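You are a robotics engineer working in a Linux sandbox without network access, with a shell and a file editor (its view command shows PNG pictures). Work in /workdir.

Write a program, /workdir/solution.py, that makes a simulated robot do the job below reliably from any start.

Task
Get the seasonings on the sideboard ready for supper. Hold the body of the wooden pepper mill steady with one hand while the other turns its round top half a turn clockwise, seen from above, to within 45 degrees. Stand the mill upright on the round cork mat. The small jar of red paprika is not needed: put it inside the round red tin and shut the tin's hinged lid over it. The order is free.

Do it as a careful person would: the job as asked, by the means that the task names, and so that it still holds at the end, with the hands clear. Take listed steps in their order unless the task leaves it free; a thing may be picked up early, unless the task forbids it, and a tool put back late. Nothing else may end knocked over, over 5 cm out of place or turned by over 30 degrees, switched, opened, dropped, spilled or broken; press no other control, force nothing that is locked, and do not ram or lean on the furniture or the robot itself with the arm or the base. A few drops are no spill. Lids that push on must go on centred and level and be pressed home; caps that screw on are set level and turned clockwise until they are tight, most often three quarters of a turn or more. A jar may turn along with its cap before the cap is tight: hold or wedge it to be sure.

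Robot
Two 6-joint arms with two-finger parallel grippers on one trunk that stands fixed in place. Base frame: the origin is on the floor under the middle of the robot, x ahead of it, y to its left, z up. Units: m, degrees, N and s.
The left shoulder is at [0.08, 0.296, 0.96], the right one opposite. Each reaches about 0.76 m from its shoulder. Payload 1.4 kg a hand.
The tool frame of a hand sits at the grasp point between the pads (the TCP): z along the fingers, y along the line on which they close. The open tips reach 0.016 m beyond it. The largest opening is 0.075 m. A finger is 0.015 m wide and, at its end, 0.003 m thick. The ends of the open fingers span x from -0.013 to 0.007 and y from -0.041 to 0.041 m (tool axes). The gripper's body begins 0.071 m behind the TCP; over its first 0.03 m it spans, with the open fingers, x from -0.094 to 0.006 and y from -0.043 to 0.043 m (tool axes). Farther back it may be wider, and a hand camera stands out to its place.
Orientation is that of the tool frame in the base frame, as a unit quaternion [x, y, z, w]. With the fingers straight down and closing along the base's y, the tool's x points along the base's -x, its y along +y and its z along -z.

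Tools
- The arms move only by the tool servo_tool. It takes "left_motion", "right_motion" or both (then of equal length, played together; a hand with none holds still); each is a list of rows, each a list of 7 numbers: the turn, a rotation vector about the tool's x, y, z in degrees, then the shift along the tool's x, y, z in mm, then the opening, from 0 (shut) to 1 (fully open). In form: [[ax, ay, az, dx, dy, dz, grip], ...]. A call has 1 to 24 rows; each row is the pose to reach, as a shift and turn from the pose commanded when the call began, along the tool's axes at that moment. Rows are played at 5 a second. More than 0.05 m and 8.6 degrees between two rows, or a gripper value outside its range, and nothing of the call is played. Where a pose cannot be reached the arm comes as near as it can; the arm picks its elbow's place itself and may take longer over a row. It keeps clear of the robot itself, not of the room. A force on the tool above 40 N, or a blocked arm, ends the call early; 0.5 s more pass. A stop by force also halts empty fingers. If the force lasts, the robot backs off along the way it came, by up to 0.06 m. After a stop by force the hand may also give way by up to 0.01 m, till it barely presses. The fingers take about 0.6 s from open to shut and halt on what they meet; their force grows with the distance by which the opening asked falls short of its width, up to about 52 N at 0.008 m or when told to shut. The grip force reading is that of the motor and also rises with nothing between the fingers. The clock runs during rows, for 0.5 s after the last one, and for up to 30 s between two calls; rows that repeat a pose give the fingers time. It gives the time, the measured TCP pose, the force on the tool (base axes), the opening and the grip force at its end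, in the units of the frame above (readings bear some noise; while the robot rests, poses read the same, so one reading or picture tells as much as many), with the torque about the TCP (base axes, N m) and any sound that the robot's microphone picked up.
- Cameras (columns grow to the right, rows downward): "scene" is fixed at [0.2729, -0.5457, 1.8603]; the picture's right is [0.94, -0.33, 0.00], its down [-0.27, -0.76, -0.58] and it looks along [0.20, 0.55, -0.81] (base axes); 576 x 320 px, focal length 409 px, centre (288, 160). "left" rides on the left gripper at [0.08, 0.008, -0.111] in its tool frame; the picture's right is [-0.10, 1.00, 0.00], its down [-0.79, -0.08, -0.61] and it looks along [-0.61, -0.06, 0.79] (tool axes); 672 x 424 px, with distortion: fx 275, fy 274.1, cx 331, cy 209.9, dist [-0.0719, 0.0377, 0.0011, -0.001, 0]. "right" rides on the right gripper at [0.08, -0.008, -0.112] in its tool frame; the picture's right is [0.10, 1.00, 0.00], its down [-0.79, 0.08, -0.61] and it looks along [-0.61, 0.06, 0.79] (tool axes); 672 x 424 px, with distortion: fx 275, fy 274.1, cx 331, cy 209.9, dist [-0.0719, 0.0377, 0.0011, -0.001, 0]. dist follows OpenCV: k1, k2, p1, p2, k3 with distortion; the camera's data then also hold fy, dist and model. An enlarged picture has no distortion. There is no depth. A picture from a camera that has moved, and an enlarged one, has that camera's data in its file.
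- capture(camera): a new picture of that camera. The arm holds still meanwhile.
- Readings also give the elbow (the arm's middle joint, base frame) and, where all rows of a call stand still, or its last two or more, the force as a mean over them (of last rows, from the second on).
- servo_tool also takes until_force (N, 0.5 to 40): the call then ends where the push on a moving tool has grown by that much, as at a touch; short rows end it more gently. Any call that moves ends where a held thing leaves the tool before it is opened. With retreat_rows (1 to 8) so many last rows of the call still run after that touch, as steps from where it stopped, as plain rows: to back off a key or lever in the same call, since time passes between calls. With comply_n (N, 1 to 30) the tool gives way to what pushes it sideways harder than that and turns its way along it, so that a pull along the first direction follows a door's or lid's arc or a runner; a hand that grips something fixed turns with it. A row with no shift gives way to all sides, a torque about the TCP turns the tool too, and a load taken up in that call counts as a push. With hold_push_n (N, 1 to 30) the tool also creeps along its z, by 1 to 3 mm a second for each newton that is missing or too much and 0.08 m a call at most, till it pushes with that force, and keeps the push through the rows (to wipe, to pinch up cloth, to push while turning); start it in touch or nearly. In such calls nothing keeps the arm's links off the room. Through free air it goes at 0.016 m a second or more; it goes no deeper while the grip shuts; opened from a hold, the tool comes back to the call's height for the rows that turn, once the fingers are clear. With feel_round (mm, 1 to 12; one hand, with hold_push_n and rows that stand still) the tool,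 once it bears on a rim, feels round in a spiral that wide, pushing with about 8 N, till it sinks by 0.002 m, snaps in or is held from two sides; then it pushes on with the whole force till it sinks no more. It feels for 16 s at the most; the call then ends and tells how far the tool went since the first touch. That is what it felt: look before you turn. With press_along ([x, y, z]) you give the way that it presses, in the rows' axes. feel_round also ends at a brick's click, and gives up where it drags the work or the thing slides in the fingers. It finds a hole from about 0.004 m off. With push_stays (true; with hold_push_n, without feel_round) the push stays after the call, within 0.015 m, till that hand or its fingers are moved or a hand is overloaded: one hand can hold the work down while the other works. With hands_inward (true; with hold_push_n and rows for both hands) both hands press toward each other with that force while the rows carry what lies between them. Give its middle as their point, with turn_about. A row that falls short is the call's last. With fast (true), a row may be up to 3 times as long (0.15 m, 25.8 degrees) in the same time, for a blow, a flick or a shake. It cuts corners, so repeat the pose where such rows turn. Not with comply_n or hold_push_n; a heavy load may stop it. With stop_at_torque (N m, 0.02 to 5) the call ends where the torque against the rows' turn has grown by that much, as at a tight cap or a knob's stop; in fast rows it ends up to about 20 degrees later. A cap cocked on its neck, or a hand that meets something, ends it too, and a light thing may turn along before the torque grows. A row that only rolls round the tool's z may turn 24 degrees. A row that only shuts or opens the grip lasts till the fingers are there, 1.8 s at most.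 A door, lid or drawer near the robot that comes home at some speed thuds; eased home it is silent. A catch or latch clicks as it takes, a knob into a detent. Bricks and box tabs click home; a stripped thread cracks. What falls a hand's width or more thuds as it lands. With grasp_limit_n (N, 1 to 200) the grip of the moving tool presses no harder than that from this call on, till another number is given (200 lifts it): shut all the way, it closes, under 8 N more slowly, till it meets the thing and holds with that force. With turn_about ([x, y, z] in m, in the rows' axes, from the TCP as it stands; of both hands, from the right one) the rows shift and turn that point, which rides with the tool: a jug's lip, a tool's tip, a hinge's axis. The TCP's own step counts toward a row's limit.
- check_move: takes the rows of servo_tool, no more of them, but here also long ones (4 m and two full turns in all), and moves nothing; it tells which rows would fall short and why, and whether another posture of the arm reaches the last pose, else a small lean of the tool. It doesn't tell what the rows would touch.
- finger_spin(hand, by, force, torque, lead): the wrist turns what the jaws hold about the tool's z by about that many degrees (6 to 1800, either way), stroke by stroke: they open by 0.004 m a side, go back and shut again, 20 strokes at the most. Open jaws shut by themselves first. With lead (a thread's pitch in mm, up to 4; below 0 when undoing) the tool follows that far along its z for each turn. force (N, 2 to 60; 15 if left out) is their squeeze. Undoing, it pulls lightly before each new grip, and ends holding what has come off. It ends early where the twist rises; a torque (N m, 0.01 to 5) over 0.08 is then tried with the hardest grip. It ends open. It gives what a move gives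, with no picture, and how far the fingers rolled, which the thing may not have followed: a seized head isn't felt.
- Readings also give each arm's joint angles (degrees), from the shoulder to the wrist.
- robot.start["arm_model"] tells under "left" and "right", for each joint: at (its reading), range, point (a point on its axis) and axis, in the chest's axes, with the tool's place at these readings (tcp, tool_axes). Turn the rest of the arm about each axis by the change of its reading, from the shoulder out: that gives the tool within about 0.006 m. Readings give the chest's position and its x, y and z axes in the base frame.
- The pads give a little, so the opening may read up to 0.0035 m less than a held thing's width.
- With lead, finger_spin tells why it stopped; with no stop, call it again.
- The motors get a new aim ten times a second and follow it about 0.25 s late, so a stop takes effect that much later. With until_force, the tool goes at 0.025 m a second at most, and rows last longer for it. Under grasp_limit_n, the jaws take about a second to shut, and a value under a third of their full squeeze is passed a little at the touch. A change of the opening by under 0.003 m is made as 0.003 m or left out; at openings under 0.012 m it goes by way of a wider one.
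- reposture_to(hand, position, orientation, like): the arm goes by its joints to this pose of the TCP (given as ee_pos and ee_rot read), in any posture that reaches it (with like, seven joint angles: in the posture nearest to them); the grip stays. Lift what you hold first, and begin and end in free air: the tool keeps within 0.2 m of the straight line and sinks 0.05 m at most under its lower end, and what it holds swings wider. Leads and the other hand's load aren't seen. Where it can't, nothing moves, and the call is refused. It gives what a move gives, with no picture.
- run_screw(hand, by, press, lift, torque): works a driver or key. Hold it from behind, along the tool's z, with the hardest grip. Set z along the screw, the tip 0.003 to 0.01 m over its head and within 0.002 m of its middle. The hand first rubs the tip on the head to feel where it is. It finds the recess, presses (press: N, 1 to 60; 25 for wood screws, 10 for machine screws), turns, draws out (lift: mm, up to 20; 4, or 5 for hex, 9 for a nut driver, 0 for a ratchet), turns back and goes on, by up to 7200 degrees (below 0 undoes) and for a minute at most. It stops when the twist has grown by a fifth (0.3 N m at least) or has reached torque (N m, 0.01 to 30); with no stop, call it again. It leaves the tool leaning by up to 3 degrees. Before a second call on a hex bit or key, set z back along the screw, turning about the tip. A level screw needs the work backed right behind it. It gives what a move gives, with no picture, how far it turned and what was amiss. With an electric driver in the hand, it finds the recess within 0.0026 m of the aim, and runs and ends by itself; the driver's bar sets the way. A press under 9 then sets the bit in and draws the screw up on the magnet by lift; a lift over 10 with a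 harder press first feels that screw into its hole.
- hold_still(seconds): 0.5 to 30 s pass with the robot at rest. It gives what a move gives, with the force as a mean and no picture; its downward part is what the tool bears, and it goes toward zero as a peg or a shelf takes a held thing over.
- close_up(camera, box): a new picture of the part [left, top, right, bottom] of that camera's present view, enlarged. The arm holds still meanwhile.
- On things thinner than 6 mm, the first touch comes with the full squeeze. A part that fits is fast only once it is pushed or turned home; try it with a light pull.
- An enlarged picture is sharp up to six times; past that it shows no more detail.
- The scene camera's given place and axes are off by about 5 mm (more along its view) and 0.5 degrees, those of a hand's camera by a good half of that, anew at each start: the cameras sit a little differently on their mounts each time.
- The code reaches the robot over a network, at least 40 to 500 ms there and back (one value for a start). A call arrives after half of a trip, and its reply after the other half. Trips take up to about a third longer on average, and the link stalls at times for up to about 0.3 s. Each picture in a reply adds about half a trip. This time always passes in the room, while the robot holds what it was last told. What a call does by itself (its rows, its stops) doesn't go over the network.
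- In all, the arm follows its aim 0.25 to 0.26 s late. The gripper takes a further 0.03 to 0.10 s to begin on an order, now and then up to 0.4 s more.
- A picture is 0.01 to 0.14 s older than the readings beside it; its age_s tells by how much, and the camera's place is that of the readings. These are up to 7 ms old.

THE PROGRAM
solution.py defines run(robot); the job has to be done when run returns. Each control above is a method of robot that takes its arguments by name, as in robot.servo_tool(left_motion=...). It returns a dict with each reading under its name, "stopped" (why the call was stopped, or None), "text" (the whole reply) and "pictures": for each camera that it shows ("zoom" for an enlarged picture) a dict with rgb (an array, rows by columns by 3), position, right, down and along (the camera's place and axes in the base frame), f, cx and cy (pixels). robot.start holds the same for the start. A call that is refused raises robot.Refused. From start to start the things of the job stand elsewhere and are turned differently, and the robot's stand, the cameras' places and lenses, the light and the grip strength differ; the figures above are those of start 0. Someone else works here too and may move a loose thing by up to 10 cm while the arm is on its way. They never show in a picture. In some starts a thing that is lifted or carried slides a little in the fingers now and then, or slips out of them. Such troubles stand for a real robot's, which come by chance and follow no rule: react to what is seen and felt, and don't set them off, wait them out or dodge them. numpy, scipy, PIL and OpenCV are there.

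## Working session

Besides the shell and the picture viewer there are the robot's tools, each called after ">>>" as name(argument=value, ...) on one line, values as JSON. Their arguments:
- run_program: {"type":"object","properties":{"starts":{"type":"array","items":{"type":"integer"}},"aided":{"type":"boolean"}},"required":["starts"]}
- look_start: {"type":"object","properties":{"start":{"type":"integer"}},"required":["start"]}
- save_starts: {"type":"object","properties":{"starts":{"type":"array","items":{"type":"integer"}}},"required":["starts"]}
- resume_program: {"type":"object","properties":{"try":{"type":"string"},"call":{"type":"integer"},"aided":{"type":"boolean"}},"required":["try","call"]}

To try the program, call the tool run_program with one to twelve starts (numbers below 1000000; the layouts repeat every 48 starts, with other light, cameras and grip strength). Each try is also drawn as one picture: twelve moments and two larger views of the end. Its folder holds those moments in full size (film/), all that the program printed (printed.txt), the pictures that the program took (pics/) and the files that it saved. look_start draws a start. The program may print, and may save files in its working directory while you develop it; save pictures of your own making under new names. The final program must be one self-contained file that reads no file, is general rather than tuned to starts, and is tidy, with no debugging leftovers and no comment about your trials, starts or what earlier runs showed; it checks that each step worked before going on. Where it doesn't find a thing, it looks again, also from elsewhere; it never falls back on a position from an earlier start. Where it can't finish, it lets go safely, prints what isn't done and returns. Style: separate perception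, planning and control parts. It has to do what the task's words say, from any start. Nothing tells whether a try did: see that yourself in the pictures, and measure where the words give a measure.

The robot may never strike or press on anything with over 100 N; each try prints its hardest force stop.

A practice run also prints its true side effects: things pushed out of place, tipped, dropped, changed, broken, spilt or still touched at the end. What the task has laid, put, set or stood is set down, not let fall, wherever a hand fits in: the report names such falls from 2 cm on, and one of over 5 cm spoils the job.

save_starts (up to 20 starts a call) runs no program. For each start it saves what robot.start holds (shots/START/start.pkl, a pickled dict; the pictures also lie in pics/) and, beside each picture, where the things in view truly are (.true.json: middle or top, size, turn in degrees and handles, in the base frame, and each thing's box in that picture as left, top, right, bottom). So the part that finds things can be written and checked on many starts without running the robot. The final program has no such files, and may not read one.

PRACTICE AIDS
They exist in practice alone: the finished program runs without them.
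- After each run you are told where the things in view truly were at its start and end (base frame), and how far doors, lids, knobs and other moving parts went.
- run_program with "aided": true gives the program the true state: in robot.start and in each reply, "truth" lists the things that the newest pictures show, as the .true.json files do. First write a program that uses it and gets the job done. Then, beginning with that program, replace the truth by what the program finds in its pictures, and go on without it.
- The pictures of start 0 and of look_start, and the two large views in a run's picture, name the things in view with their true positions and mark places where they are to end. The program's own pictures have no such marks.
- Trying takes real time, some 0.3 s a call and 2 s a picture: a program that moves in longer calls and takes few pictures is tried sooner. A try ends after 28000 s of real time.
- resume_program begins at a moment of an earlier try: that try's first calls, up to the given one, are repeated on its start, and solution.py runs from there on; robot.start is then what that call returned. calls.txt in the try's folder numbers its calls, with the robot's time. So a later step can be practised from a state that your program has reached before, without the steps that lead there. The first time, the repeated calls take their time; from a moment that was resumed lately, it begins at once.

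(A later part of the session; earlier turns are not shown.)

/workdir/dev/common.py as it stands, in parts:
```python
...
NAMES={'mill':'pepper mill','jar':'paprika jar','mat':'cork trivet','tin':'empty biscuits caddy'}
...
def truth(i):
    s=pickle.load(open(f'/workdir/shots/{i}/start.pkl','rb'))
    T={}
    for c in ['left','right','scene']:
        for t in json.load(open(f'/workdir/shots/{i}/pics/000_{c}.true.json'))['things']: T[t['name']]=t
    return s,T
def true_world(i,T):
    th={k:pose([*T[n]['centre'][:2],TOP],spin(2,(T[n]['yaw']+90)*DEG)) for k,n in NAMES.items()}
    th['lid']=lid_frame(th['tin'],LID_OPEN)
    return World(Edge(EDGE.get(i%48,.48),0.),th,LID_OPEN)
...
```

```bash
cd /workdir; sed -n 1,300p src/10_perception.py
```

```text
# ======================================================================================
# Perception
# ======================================================================================

RED, WOOD = range(2)
# How well a picture must bear out a thing's contour at a new place; at its known place a fifth less will do.
CONVINCING = {"tin": 0.68, "lid": 0.6, "mat": 0.7, "mill": 0.66, "jar": 0.48}


def ramp(values, low, high):
    return np.clip((values - low) / (high - low), 0, 1)


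def sample(image, pixels):
    """Interpolated values of an image at pixel positions; zero outside."""
    flat = pixels.reshape(-1, 2).astype(np.float32)
    grid = np.pad(flat, ((0, 512 - len(flat) % 512), (0, 0))).reshape(-1, 512, 2)
    values = cv2.remap(image, grid, None, cv2.INTER_LINEAR).reshape((-1,) + image.shape[2:])
    return values[:len(flat)].reshape(pixels.shape[:-1] + image.shape[2:])


class Picture:
    """An undistorted, white-balanced picture with maps of how red and how wood-coloured each pixel is."""

    def __init__(self, camera, data):
        self.camera = camera
        self.focal = np.array([data["f"], data.get("fy", data["f"])])
        self.centre = np.array([data["cx"], data["cy"]]) - 0.5
        axes = Rotation.from_matrix(np.c_[data["right"], data["down"], data["along"]])
        self.given = pose(data["position"], axes.as_matrix())
        rgb = data["rgb"].astype(np.float32)
        if "dist" in data:
            lens = np.array([[self.focal[0], 0, self.centre[0]], [0, self.focal[1], self.centre[1]], [0, 0, 1]])
            rgb = cv2.undistort(rgb, lens, np.asarray(data["dist"]))
        self.size = np.array(rgb.shape[1::-1])
        patches = cv2.resize(rgb, None, fx=0.25, fy=0.25, interpolation=cv2.INTER_AREA).reshape(-1, 3) + 1
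        patches = patches[patches.mean(1) >= np.percentile(patches.mean(1), 40)]
        tint = 1 - patches.min(1) / patches.max(1) + (patches.max(1) > 250)
        white = np.median(patches[tint <= np.percentile(tint, 60)], 0)
        self.rgb = rgb * (white.mean() / white)
        hue, saturation, value = cv2.split(cv2.cvtColor(cv2.GaussianBlur(self.rgb, (0, 0), 0.7), cv2.COLOR_RGB2HSV))
        hue, lit = (hue + 180) % 360 - 180, ramp(value, 8, 25)
        red = lit * ramp(saturation, 0.25, 0.45) * ramp(hue, -25, -12) * ramp(hue, 19, 12)
        wood = lit * ramp(saturation, 0.2, 0.38) * ramp(hue, 12, 19) * ramp(hue, 62, 50)
        self.colours = np.dstack([red, wood]).astype(np.float32)

    def project(self, camera, points):
        """Pixel positions of points for a pose of the camera; points behind it land far outside."""
        local = apply(inverse(camera), points)
        return np.clip(local[..., :2] / np.maximum(local[..., 2:], 1e-3) * self.focal + self.centre, -3e3, 3e3)

    def inside(self, pixels, border):
        return np.all((pixels > border) & (pixels < self.size - 1 - border), -1)

    def stencil(self, camera, bodies):
        """A mask of the pixels covered by convex bodies, each given by points."""
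        mask = np.zeros(self.size[::-1], np.uint8)
        for points in bodies:
            if apply(inverse(camera), points)[:, 2].max() > 0.01:
                corners = np.round(self.project(camera, points) * 8).astype(np.int32)
                cv2.fillConvexPoly(mask, cv2.convexHull(corners), 1, shift=3)
        return mask


class Shape:
    """A round thing's surface, sampled so that its contour from any side comes quickly."""

    def __init__(self, name):
        self.name, outline = name, OUTLINES[name]
        self.step = 0.0015 if RADIUS[name] < 0.05 else 0.003
        runs = np.diff(outline, axis=0)
        normals = unit(np.c_[runs[:, 1], -runs[:, 0]])
        walls, rims = [], []
        for k, (corner, run, normal) in enumerate(zip(outline, runs, normals)):
            count = max(1, round(np.linalg.norm(run) / self.step))
            if abs(normal[0]) > 1e-3:
                walls += [[*(corner + run * (i + 0.5) / count), *normal] for i in range(count)]
            if k and runs[k - 1, 0] * run[1] > runs[k - 1, 1] * run[0]:
                angles = np.arange(0, 2 * np.pi, self.step / corner[0])
                rims += [[*corner, angle, *normals[k - 1], *normal] for angle in angles]
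        self.walls, self.rims = np.array(walls).T, np.array(rims).T
        ring = heading(np.arange(32) * np.pi / 16)
        rings = [radius * ring + height * UP for radius, height in outline]
        self.slices = np.array([np.r_[lower, upper] for lower, upper in zip(rings, rings[1:])])

    def contour(self, picture, camera, frame, spacing=4):
        """Points of the contour some pixels apart, its outward normals in the picture, and the colours inside it."""
        eye = apply(inverse(frame), camera[None, :3, 3])[0]
        range_, facing = max(np.hypot(*eye[:2]), 1e-6), np.arctan2(eye[1], eye[0])
        radius, height, out, up = self.walls
        cosine = (radius + up / out * (height - eye[2])) / range_
        radius, height, out, up, cosine = (np.tile(row[abs(cosine) < 1], 2)[:, None]
                                           for row in (radius, height, out, up, cosine))
        sides = heading(facing + np.arccos(cosine[:, 0]) * np.repeat([1, -1], len(cosine) // 2))
        radii, heights, angle, out0, up0, out1, up1 = self.rims
        across, above = range_ * np.cos(angle - facing) - radii, eye[2] - heights
        keep = (across * out0 + above * up0 > 0) != (across * out1 + above * up1 > 0)
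        round_ = heading(angle[keep])
        points = np.r_[radius * sides + height * UP, radii[keep, None] * round_ + heights[keep, None] * UP]
        outward = np.r_[out * sides + up * UP, (out0 + out1)[keep, None] * round_ + (up0 + up1)[keep, None] * UP]
        normals = np.cross(np.r_[out * UP - up * sides, np.cross(UP, round_)], points - eye)
        normals *= np.sign((normals * outward).sum(1))[:, None]
        stride = max(1.0, spacing * np.linalg.norm(eye) / picture.focal[0] / self.step)
        pick = np.arange(0, len(points), stride).astype(int)
        points, normals = points[pick], unit((normals[pick] @ frame[:3, :3].T @ camera[:3, :3])[:, :2])
        colours = np.full(len(points), WOOD if self.name in ("mill", "mat") else RED)
        if self.name == "jar":
            colours[points[:, 2] > JAR_CAP] = WOOD
        return apply(frame, points), normals, colours


SHAPES = {name: Shape(name) for name in OUTLINES}
BALL = unit(np.array([(x, y, z) for x in (-1, 0, 1) for y in (-1, 0, 1) for z in (-1, 0, 1) if x or y or z], float))


def colour_at(maps, pixels, colours):
    return np.choose(colours, np.moveaxis(sample(maps, pixels), -1, 0))


def contrast(maps, pixels, normals, colours, reach):
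    """How much more of its own colour lies just inside each point of a contour than just outside."""
    return colour_at(maps, pixels - reach * normals, colours) - colour_at(maps, pixels + reach * normals, colours)


def find_edges(picture, pixels, normals, colours, reach):
    """The likeliest edge within reach along each normal: its place, and how clear it is from 0 to 1."""
    steps = np.arange(-reach - 3, reach + 3.1, 0.5)
    lines = pixels[:, None] + steps[:, None] * normals[:, None]
    rgb = sum(sample(picture.rgb, lines + side * normals[:, None, ::-1] * [1, -1]) for side in (-1, 0, 1)) / 3
    own = colour_at(picture.colours, lines, colours[:, None])
    change = rgb[:, 8:-4] - rgb[:, 4:-8]
    grey = change.mean(-1, keepdims=True)
    slope = np.sqrt(((change - grey) ** 2 + 0.07 * grey ** 2).sum(-1)) / (rgb.mean((1, 2))[:, None] + 30)
    merit = slope * (0.1 + own[:, :-12]) * (1.4 - own[:, 12:]) * np.exp(-0.5 * (steps[6:-6] / reach) ** 2)
    rows, best = np.arange(len(pixels))[:, None], merit.argmax(1)
    for _ in range(4):
        best = np.clip(best, 1, slope.shape[1] - 2)
        before, peak, after = slope[rows, best[:, None] + [-1, 0, 1]].T
        offset = steps[6:-6][best] + 0.5 * np.clip((before - after) / np.minimum(2 * (before - 2 * peak + after), -1e-9),
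                                                   -1, 1)
        best = best + np.argmax([before, peak, after], 0) - 1
    return pixels + offset[:, None] * normals, np.minimum(merit.max(1) / 0.08, 1)


def spreads(shift, angle):
    """Six standard deviations from millimetres and degrees."""
    return np.r_[np.broadcast_to(shift, 3) / 1000, np.broadcast_to(angle, 3) * DEG]


class Belief:
    """Where the things, the cameras and the hands truly are: a Kalman filter fed with contours.

    An arm is off by its joints' offsets and by a shift, measured at the pose that it starts in, which both last,
    and by a sway, which changes as it moves.
    """

    PARTS = ["scene", *OUTLINES,
             *(f"{side} {part}" for side in ("left", "right") for part in ("joints", "shift", "sway", "mount"))]
    SWAY = spreads(1.3, 0.25)
    STANDING, HELD = spreads([30, 30, 0.3], [0, 0, 15]), spreads([4, 0.7, 4], [0.7, 5, 0.7])

    def __init__(self, arms, start):
        self.arms = arms  # kept as they truly are, for planning
        self.models = copy.deepcopy(arms)  # as the readings have them
        self.slot = {part: slice(6 * k, 6 * k + 6) for k, part in enumerate(self.PARTS)}
        self.mean, self.covariance = np.zeros(6 * len(self.PARTS)), np.zeros((6 * len(self.PARTS),) * 2)
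        self.anchors = {}  # thing: (the hand that holds it or a fixed pose, its pose seen from there)
        self.joints, self.tools, self.openings = {}, {}, {}  # each arm's latest readings
        self.reset("scene", spreads([5, 5, 10], 0.6))
        for side in arms:
            self.reset(side + " joints", np.array([0.5, 0.5, 0.5, 3.5, 2.5, 3]) * DEG)
            self.reset(side + " shift", spreads([4, 4, 2.5], 0))
            self.reset(side + " mount", spreads([2, 2, 3.5], 0.35))
            self.reset(side + " sway", self.SWAY)
        self.set_lid(LID_OPEN, 2 * DEG)
        self.note(start)
        self.first_joints = dict(self.joints)

    def copy(self):
        other = copy.copy(self)
        other.mean, other.covariance, other.anchors = self.mean.copy(), self.covariance.copy(), dict(self.anchors)
        return other

    def adopt(self, other):
        self.mean, self.covariance, self.anchors = other.mean, other.covariance, other.anchors
        for side, arm in self.arms.items():
            arm.offsets = self.mean[self.slot[side + " joints"]].copy()
            arm.base = self.models[side].base + self._shift(side, self.mean)

    def reset(self, part, deviations, keep=0.0):
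        """Forgets what is known of a part, all of it or all but a share."""
        slot = self.slot[part]
        self.mean[slot] *= keep
        self.covariance[slot, :] *= keep
        self.covariance[:, slot] *= keep
        self.covariance[slot, slot] += np.diag((1 - keep ** 2) * deviations ** 2)

    def loosen(self, part, deviations):
        self.covariance[self.slot[part], self.slot[part]] += np.diag(deviations ** 2)

    def note(self, reply):
        """Takes in the arms' readings."""
        for side, arm in self.arms.items():
            joints = arm.read_joints(reply)
            moved = np.linalg.norm(joints - self.joints.get(side, joints))
            self.reset(side + " sway", self.SWAY, keep=np.exp(-moved / 0.5))
            self.loosen(side + " joints", np.full(6, 0.06 * DEG * np.sqrt(moved)))
            self.joints[side], self.openings[side] = joints, reply[side + "_width"]
            self.tools[side] = pose(reply[side + "_ee_pos"], Rotation.from_quat(reply[side + "_ee_rot"]).as_matrix())

    def set_lid(self, angle, deviation):
        self.reset("lid", np.r_[deviation, np.zeros(5)])
        self.mean[self.slot["lid"].start] = angle

    def set_standing(self, name, frame, deviations=STANDING):
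        self.anchors[name] = pose(frame[:3, 3]), pose(np.zeros(3), frame[:3, :3])
        self.reset(name, deviations)

    def set_held(self, name, side):
        """The jaws have shut on a thing, which centres it between them."""
        grip = inverse(self.tool(side)) @ self.frames()[name]
        grip = pose(np.zeros(3), spin(0, np.arctan(grip[1, 2] / grip[2, 2]) * (abs(grip[2, 2]) > 0.3))) @ grip
        grip[1, 3] -= (grip[:3, 3] + GRIP_HEIGHT[name] * grip[:3, 2])[1]
        self.anchors[name] = side, grip
        self.reset(name, self.HELD)

    def holder(self, name):
        parent = self.anchors.get(name, (None,))[0]
        return parent if isinstance(parent, str) else None

    def load(self, side):
        """What a hand holds and its pose in the hand, or None."""
        for name in self.anchors:
            if self.holder(name) == side:
                return name, nudge(self.mean[self.slot[name]]) @ self.anchors[name][1]
        return None

    def place(self, name):
        return self.frames()[name][:3, 3]

    @property
    def lid_angle(self):
        return self.mean[self.slot["lid"].start]

    def _shift(self, side, state):
        model, first = self.models[side], self.first_joints[side]
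        drift = model.tool(first + state[..., self.slot[side + " joints"]]) - model.tool(first)
        return state[..., self.slot[side + " shift"]][..., :3] - drift[..., :3, 3]

    def error(self, side, joints, state=None):
        """The motion that takes a hand from where it is read at these joint angles to where it is."""
        state, model = self.mean if state is None else state, self.models[side]
        tool = shifted(model.tool(joints + state[..., self.slot[side + " joints"]]), self._shift(side, state))
        return tool @ nudge(state[..., self.slot[side + " sway"]]) @ inverse(model.tool(joints))

    def tool(self, side, state=None):
        return self.error(side, self.joints[side], state) @ self.tools[side]

    def bulk(self, side):
        arm = self.arms[side]
        return arm.groups(self.joints[side] + arm.offsets, self.openings[side])

    def camera(self, picture, state=None):
        state, side = self.mean if state is None else state, picture.camera
        if side == "scene":
            return picture.given @ nudge(state[..., self.slot["scene"]])
        return self.error(side, self.joints[side], state) @ picture.given @ nudge(state[..., self.slot[side + " mount"]])

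    def frames(self, state=None):
        state = self.mean if state is None else state
        frames = {name: (self.tool(parent, state) if isinstance(parent, str) else parent)
                  @ nudge(state[..., self.slot[name]]) @ local for name, (parent, local) in self.anchors.items()}
        if "tin" in frames:
            frames["lid"] = lid_frame(frames["tin"], state[..., self.slot["lid"].start])
        return frames


@dataclass
class Fit:
    """The outcome of matching the belief to one picture."""

    belief: Belief
    surprise: float  # squared size of the belief's change, in standard deviations
    quality: dict  # thing: how well the picture bears out the part of its contour that is in view
    visible: dict  # thing: that part's share

    def shows(self, name, new=False):
        return (self.surprise < 50 and self.visible.get(name, 0) > (0.4 if new else 0.25)
                and self.quality[name] > CONVINCING[name] * (1 if new else 0.8))

    def seen(self):
        return {name for name in self.visible if self.shows(name)}

    def missing(self):
        """The things that the picture should show, but doesn't."""
        return {name for name, share in self.visible.items() if share > 0.45} - self.seen()


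class Matcher:
    """Matches a belief to one picture."""
```

```bash
cd /workdir; sed -n 301,600p src/10_perception.py; cat dev/hooks.py dev/common.py dev/lg.sh dev/ed.py
```

```text
    def __init__(self, picture, belief, edge):
        self.picture = picture
        camera = belief.camera(picture)
        self.screens = []  # what hides things: (distance from the camera, mask)
        for side in belief.arms:
            groups = belief.bulk(side)[:Arm.CAMERA_GROUP] if side == picture.camera else belief.bulk(side)
            swell = 0.002 if side == picture.camera else 0.008
            for centres, radii in groups:
                points = (centres[:, None] + (radii[:, None, None] + swell) * BALL).reshape(-1, 3)
                self.screens.append((np.linalg.norm(centres - camera[:3, 3], axis=1).min() - 0.03,
                                     picture.stencil(camera, [points])))
        if edge is not None and camera[2, 3] < TOP + 0.003:
            front = np.concatenate([edge.points(np.linspace(-0.7, 0.7, 57)) + rise * UP for rise in (0.003, -0.03, -0.1)])
            front = front[apply(inverse(camera), front)[:, 2] > 0.005]
            self.screens.append((0.0, picture.stencil(camera, [front] if len(front) else [])))

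    def screen(self, distance):
        mask = np.zeros(self.picture.size[::-1], np.uint8)
        for near, cover in self.screens:
            if near < distance:
                mask |= cover
        return mask

    def contours(self, belief, state, names, border):
        """Per thing, the part of its contour that is in view (points, normals, colours) and that part's share."""
        picture, camera, frames = self.picture, belief.camera(self.picture, state), belief.frames(state)
        distance = {name: np.linalg.norm(frame[:3, 3] + HEIGHT[name] / 2 * frame[:3, 2] - camera[:3, 3])
                    for name, frame in frames.items()}
        covered, parts, shares = np.zeros(picture.size[::-1], np.uint8), {}, {}
        for name in sorted(frames, key=lambda each: distance[each] + (each == "mat")):
            own = picture.stencil(camera, apply(frames[name], SHAPES[name].slices))
            if name in names:
                points, normals, colours = SHAPES[name].contour(picture, camera, frames[name])
                pixels = picture.project(camera, points)
                outer = sample(own, pixels + 2.5 * normals) == 0
                hidden = covered | self.screen(distance[name])
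                keep = outer & picture.inside(pixels, border) & (apply(inverse(camera), points)[:, 2] > 0.02) & (
                    sample(hidden, pixels + 2 * normals) + sample(hidden, pixels - 2 * normals) == 0)
                if keep.sum() >= 6:
                    parts[name], shares[name] = (points[keep], normals[keep], colours[keep]), keep.sum() / outer.sum()
            covered |= own
        return parts, shares

    def flow(self, belief, state, parts, root):
        """The contour points' pixels, and how they move with each column of the covariance's root."""
        states = state + np.r_[np.zeros((1, len(state))), 1e-3 * root.T]
        cameras, frames = belief.camera(self.picture, states), belief.frames(states)
        pixels = np.concatenate([self.picture.project(inverse(frames[name]) @ cameras,
                                                      apply(inverse(frames[name][0]), points))
                                 for name, (points, _, _) in parts.items()], 1)
        return pixels[0], np.moveaxis(pixels[1:] - pixels[0], 0, -1) / 1e-3

    def align(self, belief, names, root):
        """A rough match by colours alone, for when the belief is many pixels off."""
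        parts, _ = self.contours(belief, belief.mean, names, -30)
        if not parts:
            return np.zeros(root.shape[1])
        pixels, flow = self.flow(belief, belief.mean, parts, root)
        normals, colours = (np.concatenate(column) for column in list(zip(*parts.values()))[1:])
        weights = np.concatenate([np.full(len(points), len(points) ** -0.5) for points, _, _ in parts.values()])
        _, sizes, axes = np.linalg.svd(flow.reshape(-1, root.shape[1]) / np.sqrt(len(pixels)), full_matrices=False)
        axes = axes[:8][sizes[:8] > 1.0]
        if sizes[0] < 2.5:
            return np.zeros(root.shape[1])
        flow, reach = flow @ axes.T, np.clip(sizes[0] / 4, 3, 6)
        maps = cv2.GaussianBlur(self.picture.colours, (0, 0), reach / 2)

        def judge(rows):
            moved = pixels + np.einsum("pak,nk->npa", flow, rows)
            match = contrast(maps, moved, normals, colours, reach) * self.picture.inside(moved, reach + 2)
            score = match @ weights / weights.sum() - 0.008 * (rows ** 2).sum(1)
            return score, score

        seeds = np.random.default_rng(0).normal(0, 1.3, (int(min(8 * sizes[0] ** 2, 3000)), len(axes)))
        bound = np.full(len(axes), 3.5)
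        return search(judge, -bound, bound, first=1, rounds=16, brood=100, seeds=[seeds, 0 * bound])[0] @ axes

    def fit(self, belief, names, rough=True):
        """The belief's update by the contours of these things."""
        values, vectors = np.linalg.eigh(belief.covariance)
        root = (vectors * np.sqrt(np.maximum(values, 0)))[:, values > 1e-13]
        steps = self.align(belief, names, root) if rough else np.zeros(root.shape[1])
        for reach in (8, 5, 3, 2, 2):
            state = belief.mean + root @ steps
            parts, shares = self.contours(belief, state, names, reach + 4)
            if not parts:
                return Fit(belief, 0.0, {}, {})
            points, normals, colours = (np.concatenate(column) for column in zip(*parts.values()))
            pixels, flow = self.flow(belief, state, parts, root)
            edges, clear = find_edges(self.picture, pixels, normals, colours, reach)
            slopes = np.einsum("pak,pa->pk", flow, normals)
            gaps = ((edges - pixels) * normals).sum(1) + slopes @ steps
            scale = self.picture.focal[0] / np.linalg.norm(points - belief.camera(self.picture, state)[:3, 3], axis=1)
            noise = np.hypot(0.6, 0.0005 * scale)
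            for _ in range(4):
                misses = (gaps - slopes @ steps) / np.maximum(noise, reach / 3)
                weights = clear / (1 + misses ** 2) ** 2 / (2 * noise) ** 2
                information = slopes.T @ (weights[:, None] * slopes) + np.eye(len(steps))
                steps = np.linalg.solve(information, slopes.T @ (weights * gaps))
        borne = (clear * (abs(gaps - slopes @ steps) < 1.3 * noise)
                 + contrast(self.picture.colours, pixels, normals, colours, np.maximum(2.5, 0.003 * scale)[:, None])) / 2
        owners = np.repeat(list(parts), [len(part[0]) for part in parts.values()])
        after = belief.copy()
        after.mean, after.covariance = belief.mean + root @ steps, root @ np.linalg.solve(information, root.T)
        return Fit(after, steps @ steps, {name: borne[owners == name].mean() for name in parts}, shares)

    def places(self, belief, name, others, edge):
        """The likeliest poses of a thing standing on the sideboard, judged by the colours that others leave over."""
        picture, camera, frames = self.picture, belief.camera(self.picture), belief.frames()
        taken = picture.stencil(camera, [body for other in others for body in apply(frames[other], SHAPES[other].slices)])
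        free = picture.colours * (1 - cv2.dilate(taken, np.ones((3, 3), np.uint8)))[..., None]
        blurred = {reach: cv2.GaussianBlur(free, (0, 0), reach / 2) for reach in (2, 4, 8)}
        grid = np.stack(np.meshgrid(*[np.arange(-5.5, 6) * 0.005] * 2, [0.0]), -1).reshape(-1, 3)

        def scores(part, frame):
            scale = picture.focal[0] / np.linalg.norm(frame[:3, 3] - camera[:3, 3])
            reach = min(blurred, key=lambda each: abs(each - 0.005 * scale))
            points, normals, colours = SHAPES[part].contour(picture, camera, frame, 0.2 * RADIUS[part] * scale)
            pixels = picture.project(camera, points + grid[:, None])
            match = contrast(blurred[reach], pixels, normals, colours, reach) * picture.inside(pixels, reach + 2)
            return match.sum(1) / max(len(points), 1)

        tiles = np.array([(x, y, TOP) for x in np.arange(0.33, 0.85, 0.06) for y in np.arange(-0.6, 0.7, 0.06)])
        tiles = tiles[picture.inside(picture.project(camera, tiles + HEIGHT[name] / 2 * UP), -60)
                      & (np.linalg.norm(tiles - camera[:3, 3], axis=1) > RADIUS[name] + 0.05)]
        if edge is not None:
            tiles = tiles[abs(edge.depth(tiles) - 0.15) < 0.19]
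        if not len(tiles):
            return []
        spots = (tiles[:, None] + grid).reshape(-1, 3)
        merit = np.concatenate([scores(name, pose(tile)) for tile in tiles])
        found = []
        while merit.max() > 0.12 and len(found) < 4:
            spot = spots[merit.argmax()]
            found.append((merit.max(), pose(spot)))
            merit[np.linalg.norm(spots - spot, axis=1) < RADIUS[name]] = 0
        if name == "tin":
            azimuths, bodies, found = np.arange(36) * 10 * DEG, found, []
            for _, body in bodies:
                lids = lid_frame(pose(body[:3, 3], spin(2, azimuths)), belief.lid_angle)
                merit = scores("tin", body) + 0.7 * np.array([scores("lid", lid) for lid in lids])
                for _ in range(3):
                    way, shift = np.unravel_index(merit.argmax(), merit.shape)
                    found.append((merit.max(), pose(body[:3, 3] + grid[shift], spin(2, azimuths[way]))))
                    merit[np.cos(azimuths - azimuths[way]) > 0.8] = -1
        return [frame for _, frame in sorted(found, key=lambda each: -each[0])[:5]]

    def lid_angles(self, belief):
        """The lid's opening angles, the likeliest first."""
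        picture, camera, angles = self.picture, belief.camera(self.picture), np.arange(0, 106, 5) * DEG
        maps, merit = cv2.GaussianBlur(picture.colours, (0, 0), 1.5), []
        for lid in lid_frame(belief.frames()["tin"], angles):
            points, normals, colours = SHAPES["lid"].contour(picture, camera, lid)
            merit.append(contrast(maps, picture.project(camera, points), normals, colours, 3).mean())
        return angles[np.argsort(merit)[::-1]]

    def wood_in_tin(self, belief):
        """The wood-coloured area, in square metres, that shows through the tin's mouth."""
        picture, camera, frames = self.picture, belief.camera(self.picture), belief.frames()
        mouth = apply(frames["tin"], (RADIUS["tin"] - 0.008) * heading(np.arange(24) * np.pi / 12) + HEIGHT["tin"] * UP)
        distance = np.linalg.norm(mouth.mean(0) - camera[:3, 3])
        if camera[2, 3] < mouth[0, 2] + 0.02:
            return 0.0
        shown = picture.stencil(camera, [mouth]) > self.screen(distance)
        wood = cv2.erode(picture.colours[..., WOOD], np.ones((2, 2), np.uint8))
        return wood[shown].sum() * (distance / picture.focal[0]) ** 2

    def edge_merit(self, belief, edges):
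        """How clearly the picture shows the upper and the lower border of the sideboard's apron at these edges."""
        picture, camera = self.picture, belief.camera(self.picture)
        hidden = self.screen(np.inf) | picture.stencil(camera, [body for name, frame in belief.frames().items()
                                                                for body in apply(frame, SHAPES[name].slices)])
        free = cv2.erode(np.pad(1 - hidden[8:-8, 8:-8], 8), np.ones((7, 7), np.uint8))
        shade = np.log(cv2.GaussianBlur(picture.rgb[..., 2], (0, 0), 1.0) + 20)
        merit, along = 0.0, np.arange(-0.45, 0.6, 0.015)
        for drop, step in ((0.0, 0.05), (APRON, 0.2)):
            lines = picture.project(camera, Edge(edges[:, :1], edges[:, 1:]).points(along) - drop * UP)
            normals = unit(np.gradient(lines, axis=1))[..., ::-1] * [1, -1]
            change = abs(sample(shade, lines + 1.5 * normals) - sample(shade, lines - 1.5 * normals))
            shown = sample(free, lines) * ((drop == 0) | (edges[:, :1] > camera[0, 3] + 0.03))
            merit += (np.tanh(change / step) * shown).sum(1) / (shown.sum(1) + 10)
        return merit


class Sight:
    """Takes pictures and keeps the belief up to date with them."""

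    def __init__(self, robot, belief):
        self.robot, self.belief, self.edge = robot, belief, None
        self.scene = Picture("scene", robot.start["pictures"]["scene"])
        self.edges = np.stack(np.meshgrid(np.arange(0.3, 0.65, 0.002), np.arange(-6, 6.1, 0.5) * DEG), -1).reshape(-1, 2)
        self.edge_merits = {}
        self.matcher, self.joints = None, np.array(list(belief.joints.values()))  # at the latest picture

    def await_rest(self):
        """The soft arms swing on for a while after a long move, by more than their readings tell."""
        for allowed in (10 * DEG, 0.15 * DEG, 0.15 * DEG, 0.15 * DEG):
            before, self.joints = self.joints, np.array(list(self.belief.joints.values()))
            if abs(self.joints - before).max() < allowed:
                break
            self.belief.note(self.robot.hold_still(seconds=0.5))

    def look(self, camera, *wanted):
        """Takes a picture and tells which things it shows; the wanted ones are searched for all over it."""
        self.await_rest()
        picture = Picture(camera, self.robot.capture(camera=camera)["pictures"][camera])
        return self.interpret(picture, wanted)

    def look_closely(self, point, *wanted):
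        """The same with the scene camera's enlarged picture of what lies round a point."""
        self.await_rest()
        scale = self.scene.focal[0] / np.linalg.norm(point - self.scene.given[:3, 3])
        half = np.minimum(0.18 * scale / self.scene.size[1], 0.5) * self.scene.size
        middle = np.clip(self.scene.project(self.scene.given, point[None])[0], half, self.scene.size - half)
        reply = self.robot.close_up(camera="scene", box=np.r_[middle - half, middle + half].tolist())
        return self.interpret(Picture("scene", reply["pictures"]["zoom"]), wanted)

    def interpret(self, picture, wanted):
        belief = self.belief
        self.matcher = Matcher(picture, belief, self.edge)
        for name in belief.anchors:
            belief.loosen(name, Belief.HELD if belief.holder(name) else spreads([0.4, 0.4, 0], 0))
        fit = self.matcher.fit(belief, belief.frames())
        if len(fit.missing()) > 1 and picture.camera != "scene":
            doubter = belief.copy()
            doubter.loosen(picture.camera + " sway", 5 * Belief.SWAY)
            second = self.matcher.fit(doubter, belief.frames())
            if len(second.seen()) > len(fit.seen()) + 1:
                fit = second
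                belief.adopt(doubter)
        seen, missing = fit.seen(), fit.missing()
        if seen:
            belief.adopt((fit if len(seen) == len(fit.visible) else self.matcher.fit(belief, seen)).belief)
        if "tin" in seen and "lid" not in seen and "lid" in (*missing, *wanted):
            seen |= self._find_lid()
        if {"tin", "lid"} & missing - seen:
            seen -= {"tin", "lid"}
        for name in missing:
            if belief.holder(name) == picture.camera:
                seen |= self._find_held(name)
        for name in ("tin", "mat", "mill", "jar"):
            parts = {"tin", "lid"} if name == "tin" else {name}
            if parts & {*missing, *wanted} and not parts & seen and not belief.holder(name):
                seen |= self._find(name, seen)
        return seen

    def _adopt_best(self, trials, names, rough=False):
        fits = [fit for fit in (self.matcher.fit(trial, names, rough) for trial in trials)
                if all(fit.shows(name, new=True) for name in names)]
        if not fits:
            return set()
        self.belief.adopt(max(fits, key=lambda fit: sum((fit.quality[name] - 0.4) * fit.visible[name]
                                                        for name in names)).belief)
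        return names

    def _find(self, name, seen):
        trials = []
        for frame in self.matcher.places(self.belief, name, seen, self.edge):
            trials.append(self.belief.copy())
            trials[-1].set_standing(name, frame)
        return self._adopt_best(trials, {"tin", "lid"} if name == "tin" else {name})

    def _find_held(self, name):
        trial = self.belief.copy()
        trial.loosen(name, 3 * Belief.HELD)
        return self._adopt_best([trial], {name}, rough=True)

    def _find_lid(self):
        trials = []
        for angle in self.matcher.lid_angles(self.belief)[:3]:
            trials.append(self.belief.copy())
            trials[-1].set_lid(angle, 5 * DEG)
        return self._adopt_best(trials, {"lid"})

    def weigh_edge(self):
        """Lets the latest picture, in place of its camera's earlier one, have a say in where the front edge is."""
        camera = self.matcher.picture.camera
        self.edge_merits[camera] = self.matcher.edge_merit(self.belief, self.edges) * (0.5 if camera == "scene" else 1)
        merit = sum(self.edge_merits.values())
        for parent, _ in self.belief.anchors.values():
            merit = merit - (abs(Edge(*self.edges.T).depth(parent[:3, 3]) - 0.15) > 0.15)
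        self.edge = Edge(*self.edges[merit.argmax()])




# ---- dev hooks
import pickle as _pk, time as _tm, traceback as _tb
_f = None; _rec = []; _last = [None]
def _log(*a):
    with np.printoptions(precision=1, suppress=True, linewidth=250):
        print(*a, file=_f, flush=True)
def _st(s): return np.r_[s[:3]*1e3, s[3:]/DEG].round().astype(int).tolist()
def _wrap(owner, name, fn):
    get = owner.__getitem__ if isinstance(owner, dict) else lambda n: getattr(owner, n)
    old = get(name)
    def new(*a, **k):
        t = _tm.process_time()
        try: r = old(*a, **k)
        except Exception as e:
            fn(a, k, e, _tm.process_time() - t); raise
        fn(a, k, r, _tm.process_time() - t); return r
    new.__name__ = name
    owner.__setitem__(name, new) if isinstance(owner, dict) else setattr(owner, name, new)
def _note(a, k, r, t): _last[0] = a[1]
def _played(a, k, r, t):
    h, o = a[0], _last[0]; lag = h._lag()
    extra = {k: v for k, v in o.items() if 'sound' in k or 'reach' in k or 'clear' in k or 'hear' in k}
    _log('  t%.0f' % o['clock'], h.side[0], len(a[1]), _st(h.stance), 'lag', lag[:3]*1e3, lag[3:]/DEG, 'w%.1f' % (h.width*1e3), 'F', np.array(o[h.side+'_ft_force']), o['stopped'] or '', extra or '')
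    if o['stopped']: _log('   TEXT', o['text'][:300].replace('\n', ' | '))
def _seen(a, k, r, t):
    s = a[0]; b = s.belief; F = b.frames(); c = a[1].camera
    _log(' see', len(_rec) - 1, c, list(a[2]) or '', ' '.join('%s%s(%.0f,%.0f,%.0f)' % (n, '*' if not isinstance(r, Exception) and n in r else '', *(F[n][:3, 3]-[0, 0, TOP])*1e3) for n in F if n != 'lid'), 'lid%s%.0f' % ('*' if not isinstance(r, Exception) and 'lid' in r else '', b.lid_angle/DEG), '|', _q[0], 'sway', b.mean[b.slot[c+' sway']][:3]*1e3 if c != 'scene' else '', *['tilt %.0f' % (np.arccos(min(1,F[n][2, 2]))/DEG) for n in F if b.holder(n)])
    _q[0] = None
_q = [None]
def _fit(a, k, r, t):
    if _q[0] is None and not isinstance(r, Exception): _q[0] = 'chi%.0f ' % r.surprise + ' '.join('%s %.2f/%.1f' % (n, q, r.visible[n]) for n, q in r.quality.items())
def _plan(name):
    def fn(a, k, r, t):
        if isinstance(r, Plan): _log(' ' + name, r.arm.name, 'margin %.1f' % (r.margin*1e3), '%.1fs' % t, {k: _st(v[-1]) if np.ndim(v) == 2 else (v*1e3 if k == 'foot' else v/DEG).round().tolist() for k, v in r.chains.items() if k in ('pick', 'put', 'foot', 'swing') or k == 'angles' and len(v) == 4})
    return fn
_wrap(Belief, 'note', _note); _wrap(Hand, '_play', _played); _wrap(Sight, 'interpret', _seen); _wrap(Matcher, 'fit', _fit)
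_wrap(Sight, 'weigh_edge', lambda a, k, r, t: _log(' edge %.0f %.1f' % (a[0].edge.front*1e3, a[0].edge.facing/DEG)))
for _n in ['plan_carry', 'plan_put', 'plan_turning', 'plan_lid', 'plan_path']: _wrap(globals(), _n, _plan(_n))
_wrap(Matcher, 'wood_in_tin', lambda a, k, r, t: _log(' wood %.0f' % (r*1e6)))
for _n in ['survey', 'clear_hands', 'stow_jar', 'shut_lid', 'turn_top', 'stand_mill']:
    _wrap(Job, _n, lambda a, k, r, t, n=_n: _log('==', n, repr(r), 'turned %.0f' % (a[0].turned/DEG), [(a[0].belief.mean[a[0].belief.slot[s+' joints']]/DEG).round(1) for s in ('left', 'right')]))
_oi = Sight.interpret
def _interp(self, picture, wanted):
    b = self.belief
    _rec.append((picture.camera, _raw[0], copy.deepcopy(b.__dict__ | {'arms': None, 'models': None}), list(wanted), self.edge and (self.edge.front, self.edge.facing)))
    r = _oi(self, picture, wanted)
    im = picture.rgb.clip(0, 255).astype(np.uint8)[:, :, ::-1].copy(); cam = b.camera(picture)
    for n, (P, _, _) in self.matcher.contours(b, b.mean, b.frames(), 2)[0].items():
        for p in picture.project(cam, P): cv2.circle(im, tuple(p.round().astype(int).tolist()), 1, (0, 255, 0) if n in r else (255, 0, 255), -1)
    cv2.imwrite('see%03d.jpg' % (len(_rec) - 1), im if picture.camera == 'scene' else im[::-1, ::-1])
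    return r
Sight.interpret = _interp
_raw = [None]; _op = Picture.__init__
def _pinit(self, camera, data): _raw[0] = data; _op(self, camera, data)
Picture.__init__ = _pinit
_run = run
def run(robot):
    global _f
    _f = open('log.txt', 'w')
    try: _run(robot)
    except Exception: _log(_tb.format_exc()); print(_tb.format_exc()[-600:])
    finally:
        for e in _rec: e[1]['rgb'] = cv2.imencode('.png', e[1]['rgb'])[1] if e[1] is not robot.start['pictures']['scene'] else e[1]['rgb']
        _pk.dump((robot.start, _rec), open('rec.pkl', 'wb'))
import pickle,json,time,sys
sys.path.insert(0,'/workdir/dev')
from sol import *
import sol
np.set_printoptions(precision=3,suppress=True,linewidth=220)
NAMES={'mill':'pepper mill','jar':'paprika jar','mat':'cork trivet','tin':'empty biscuits caddy'}
EDGE={0:.38,5:.38,17:.38,22:.38,42:.38}
for k in [7,11,13,14,24,31,33,38,39,40]: EDGE[k]=.53
def truth(i):
    s=pickle.load(open(f'/workdir/shots/{i}/start.pkl','rb'))
    T={}
    for c in ['left','right','scene']:
        for t in json.load(open(f'/workdir/shots/{i}/pics/000_{c}.true.json'))['things']: T[t['name']]=t
    return s,T
def true_world(i,T):
    th={k:pose([*T[n]['centre'][:2],TOP],spin(2,(T[n]['yaw']+90)*DEG)) for k,n in NAMES.items()}
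    th['lid']=lid_frame(th['tin'],LID_OPEN)
    return World(Edge(EDGE.get(i%48,.48),0.),th,LID_OPEN)
def restore(s,entry):
    b=Belief({n:Arm(n,s) for n in('left','right')},s); bd=copy.deepcopy(entry[2])
    for k in bd:
        if k not in('arms','models'): setattr(b,k,bd[k])
    b.adopt(b); return b
def load(r):
    s,rec=pickle.load(open(f'/workdir/runs/{r}/rec.pkl','rb'))
    for e in rec:
        if e[1]['rgb'].ndim<3: e[1]['rgb']=cv2.imdecode(e[1]['rgb'],1)
    return s,rec
#!/bin/bash
# compact log: run, from-pattern, to-pattern
f=/workdir/runs/$1/log.txt
sed -n "${2:-1},${3:-\$}p" $f | sed -E 's/ sway \[[^]]*\]//; s/\[array.*//; s/ +/ /g; s/\[ /[/g; s/, /,/g; s/,-?0\)/)/g' | cut -c1-${W:-170}
def sub(fn,a,b):
    import glob
    fn=glob.glob('/workdir/src/'+fn+'*')[0]
    s=open(fn).read(); assert s.count(a)==1,(fn,a,s.count(a)); open(fn,'w').write(s.replace(a,b))
def cut(fn,a,z,b):
    import glob
    fn=glob.glob('/workdir/src/'+fn+'*')[0]
    s=open(fn).read(); assert s.count(a)==1,(fn,a,s.count(a)); i=s.index(a); j=s.index(z,i) if z else len(s); open(fn,'w').write(s[:i]+b+s[j:])
```

```bash
cd /workdir; export OMP_NUM_THREADS=1 OPENBLAS_NUM_THREADS=1; cat > dev/tab3.py <<'E'
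from common import *
for i in range(48):
    s,T=truth(i)
    try:
        w=true_world(i,T)
    except Exception as e:
        print(i,'missing',e); continue
    o=[(n,np.round(t['centre'][:2],2).tolist()) for n,t in T.items() if n not in NAMES.values() and 'centre' in t]
    print(i,'edge',w.edge.front,' '.join('%s(%.0f,%.0f)'%(n,*(w.things[n][:2,3]*1e3)) for n in ('mill','jar','mat','tin')),'yaw %.0f'%(T[NAMES['tin']]['yaw']+90), [ (n[:8],*p) for n,p in o][:4] if i in (3,11,31,33) else '')
E
cd dev; python tab3.py; cat study4.py; ls ../runs | tail -12
```

```text
0 edge 0.38 mill(444,166) jar(569,1) mat(483,334) tin(468,-256) yaw -40 
1 edge 0.48 mill(675,242) jar(556,55) mat(586,510) tin(546,-222) yaw 2 
2 edge 0.48 mill(539,122) jar(557,-18) mat(576,270) tin(547,-168) yaw 101 
3 edge 0.48 mill(672,-42) jar(554,-45) mat(578,389) tin(549,-272) yaw -62 [('pepper m', 0.67, -0.04), ('empty bi', 0.59, -0.36), ('wine coo', 0.52, 0.41), ('radio vo', 0.76, 0.45)]
4 edge 0.48 mill(539,126) jar(629,-15) mat(563,410) tin(550,-183) yaw 223 
5 edge 0.38 mill(526,155) jar(579,-19) mat(473,405) tin(444,-241) yaw 180 
6 edge 0.48 mill(553,112) jar(538,-17) mat(599,279) tin(550,-293) yaw 64 
7 edge 0.53 mill(621,121) jar(685,-63) mat(635,483) tin(594,-235) yaw 199 
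8 edge 0.48 mill(643,115) jar(611,-22) mat(587,296) tin(535,-253) yaw 180 
9 edge 0.48 mill(675,140) jar(593,39) mat(583,361) tin(579,-225) yaw 104 
10 edge 0.48 mill(648,96) jar(577,132) mat(611,375) tin(565,-160) yaw -70 
11 edge 0.53 mill(708,80) jar(630,-103) mat(615,454) tin(633,-228) yaw 184 [('pepper m', 0.71, 0.08), ('empty bi', 0.54, -0.24), ('wine coo', 0.56, 0.51)]
12 edge 0.48 mill(601,208) jar(658,104) mat(571,360) tin(541,-148) yaw 182 
13 edge 0.53 mill(706,183) jar(578,-102) mat(607,413) tin(618,-308) yaw 71 
14 edge 0.53 mill(616,116) jar(581,3) mat(643,307) tin(612,-208) yaw 145 
15 edge 0.48 mill(564,179) jar(587,-49) mat(594,471) tin(574,-247) yaw -66 
16 edge 0.48 mill(683,207) jar(502,102) mat(570,438) tin(579,-164) yaw 263 
17 edge 0.38 mill(517,127) jar(549,14) mat(488,382) tin(459,-196) yaw 244 
18 edge 0.48 mill(634,87) jar(558,-44) mat(596,427) tin(536,-205) yaw 263 
19 edge 0.48 mill(675,133) jar(654,54) mat(568,427) tin(549,-105) yaw 174 
20 edge 0.48 mill(651,57) jar(573,133) mat(583,454) tin(551,-149) yaw 253 
21 edge 0.48 mill(627,163) jar(572,-9) mat(579,385) tin(536,-194) yaw 182 
22 edge 0.38 mill(482,36) jar(570,-14) mat(466,315) tin(459,-191) yaw -19 
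23 edge 0.48 mill(645,60) jar(564,0) mat(568,424) tin(546,-250) yaw 115 
24 edge 0.53 mill(692,121) jar(656,-83) mat(622,297) tin(618,-345) yaw 200 
25 edge 0.48 mill(557,89) jar(519,-87) mat(616,270) tin(564,-228) yaw 253 
26 edge 0.48 mill(577,137) jar(511,31) mat(549,328) tin(645,-306) yaw 177 
27 edge 0.48 mill(564,159) jar(618,39) mat(594,448) tin(607,-255) yaw -85 
28 edge 0.48 mill(597,-37) jar(585,-121) mat(592,262) tin(585,-308) yaw 169 
29 edge 0.48 mill(602,172) jar(630,36) mat(576,347) tin(562,-232) yaw 214 
30 edge 0.48 mill(621,160) jar(605,83) mat(559,391) tin(551,-228) yaw 83 
31 edge 0.53 mill(718,-8) jar(627,12) mat(615,315) tin(612,-280) yaw 66 [('pepper m', 0.72, -0.01), ('empty bi', 0.65, -0.19), ('flared g', 0.8, -0.14)]
32 edge 0.48 mill(529,133) jar(654,157) mat(572,474) tin(548,-186) yaw 69 
33 edge 0.53 mill(709,39) jar(629,42) mat(639,285) tin(606,-150) yaw 256 [('pepper m', 0.71, 0.04), ('empty bi', 0.58, -0.24), ('wine coo', 0.56, 0.51)]
34 edge 0.48 mill(535,61) jar(537,-77) mat(595,318) tin(562,-281) yaw 154 
35 edge 0.48 mill(525,44) jar(503,-154) mat(561,235) tin(617,-358) yaw -86 
36 edge 0.48 mill(621,-25) jar(512,-41) mat(576,252) tin(578,-278) yaw 185 
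37 edge 0.48 mill(519,36) jar(503,-56) mat(577,226) tin(547,-248) yaw -5 
38 edge 0.53 mill(613,151) jar(606,-1) mat(641,363) tin(594,-260) yaw -20 
39 edge 0.53 mill(673,120) jar(605,16) mat(639,288) tin(615,-346) yaw 215 
40 edge 0.53 mill(662,52) jar(561,13) mat(620,485) tin(604,-128) yaw -10 
41 edge 0.48 mill(602,165) jar(533,-75) mat(581,423) tin(580,-209) yaw 192 
42 edge 0.38 mill(533,156) jar(532,-22) mat(480,421) tin(454,-281) yaw 56 
43 edge 0.48 mill(650,123) jar(560,-187) mat(579,347) tin(594,-305) yaw 90 
44 edge 0.48 mill(559,24) jar(622,-59) mat(575,274) tin(551,-229) yaw -53 
45 edge 0.48 mill(658,82) jar(565,67) mat(586,497) tin(559,-176) yaw 225 
46 edge 0.48 mill(634,159) jar(567,-29) mat(555,498) tin(568,-183) yaw 68 
47 edge 0.48 mill(623,50) jar(509,-65) mat(591,365) tin(568,-341) yaw 92 
from common import *
B=np.array([(13,-5),(6,-13),(-2,-21),(-11,-29),(-21,-38),(-32,-47),(-43,-58),(-54,-74),(-64,-92)]); F=[]
for z in np.arange(-64,15,2.):
    back=np.interp(z,B[::-1,0],B[::-1,1]); r=min(1.8+.125*(16-z),11); F+=[(x,r,z,r) for x in np.linspace(7.5-z/30-r,back+r,12)]
F=np.array(F)/1000
for i in map(int,sys.argv[1:]):
    s,T=truth(i); w=true_world(i,T).without('jar'); w.things['lid']=lid_frame(w.things['tin'],0.); A=[Arm(n,s) for n in('left','right')]
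    o='%2d e%.2f mill d%3.0f y%4.0f'%(i,w.edge.front,w.edge.depth(w.things['mill'][:3,3])*1e3,w.things['mill'][1,3]*1e3)
    for h,t in (A,A[::-1]):
        p=plan_turning(w,h,t,False); f=p.chains['foot']; c=turning_chains(f,p.chains['angles'])
        h.FINGER=t.FINGER=F; H=h.balls(h.solve(tool_pose(c['hold'][1]))[0],.056); C,R=t.balls(t.solve(tool_pose(between(c['stroke'],6)))[0],HEAD_OPENING); del h.FINGER,t.FINGER
        o+=' | %s %4.1f %s dense %.0f d%.0f y%.0f %s'%(h.name[0],p.margin*1e3,(plan_turning.parts[:3]*1e3).round().astype(int),(ball_distance(C,H)-R).min()*1e3,w.edge.depth(f)*1e3,f[1]*1e3,(p.chains['angles']/DEG).round().astype(int))
    print(o,flush=True)
015_start0
016_start0
017_start0
018_start0
019_start101
019_start103
019_start107
019_start108
019_start115
019_start129
019_start98
019_start99
```

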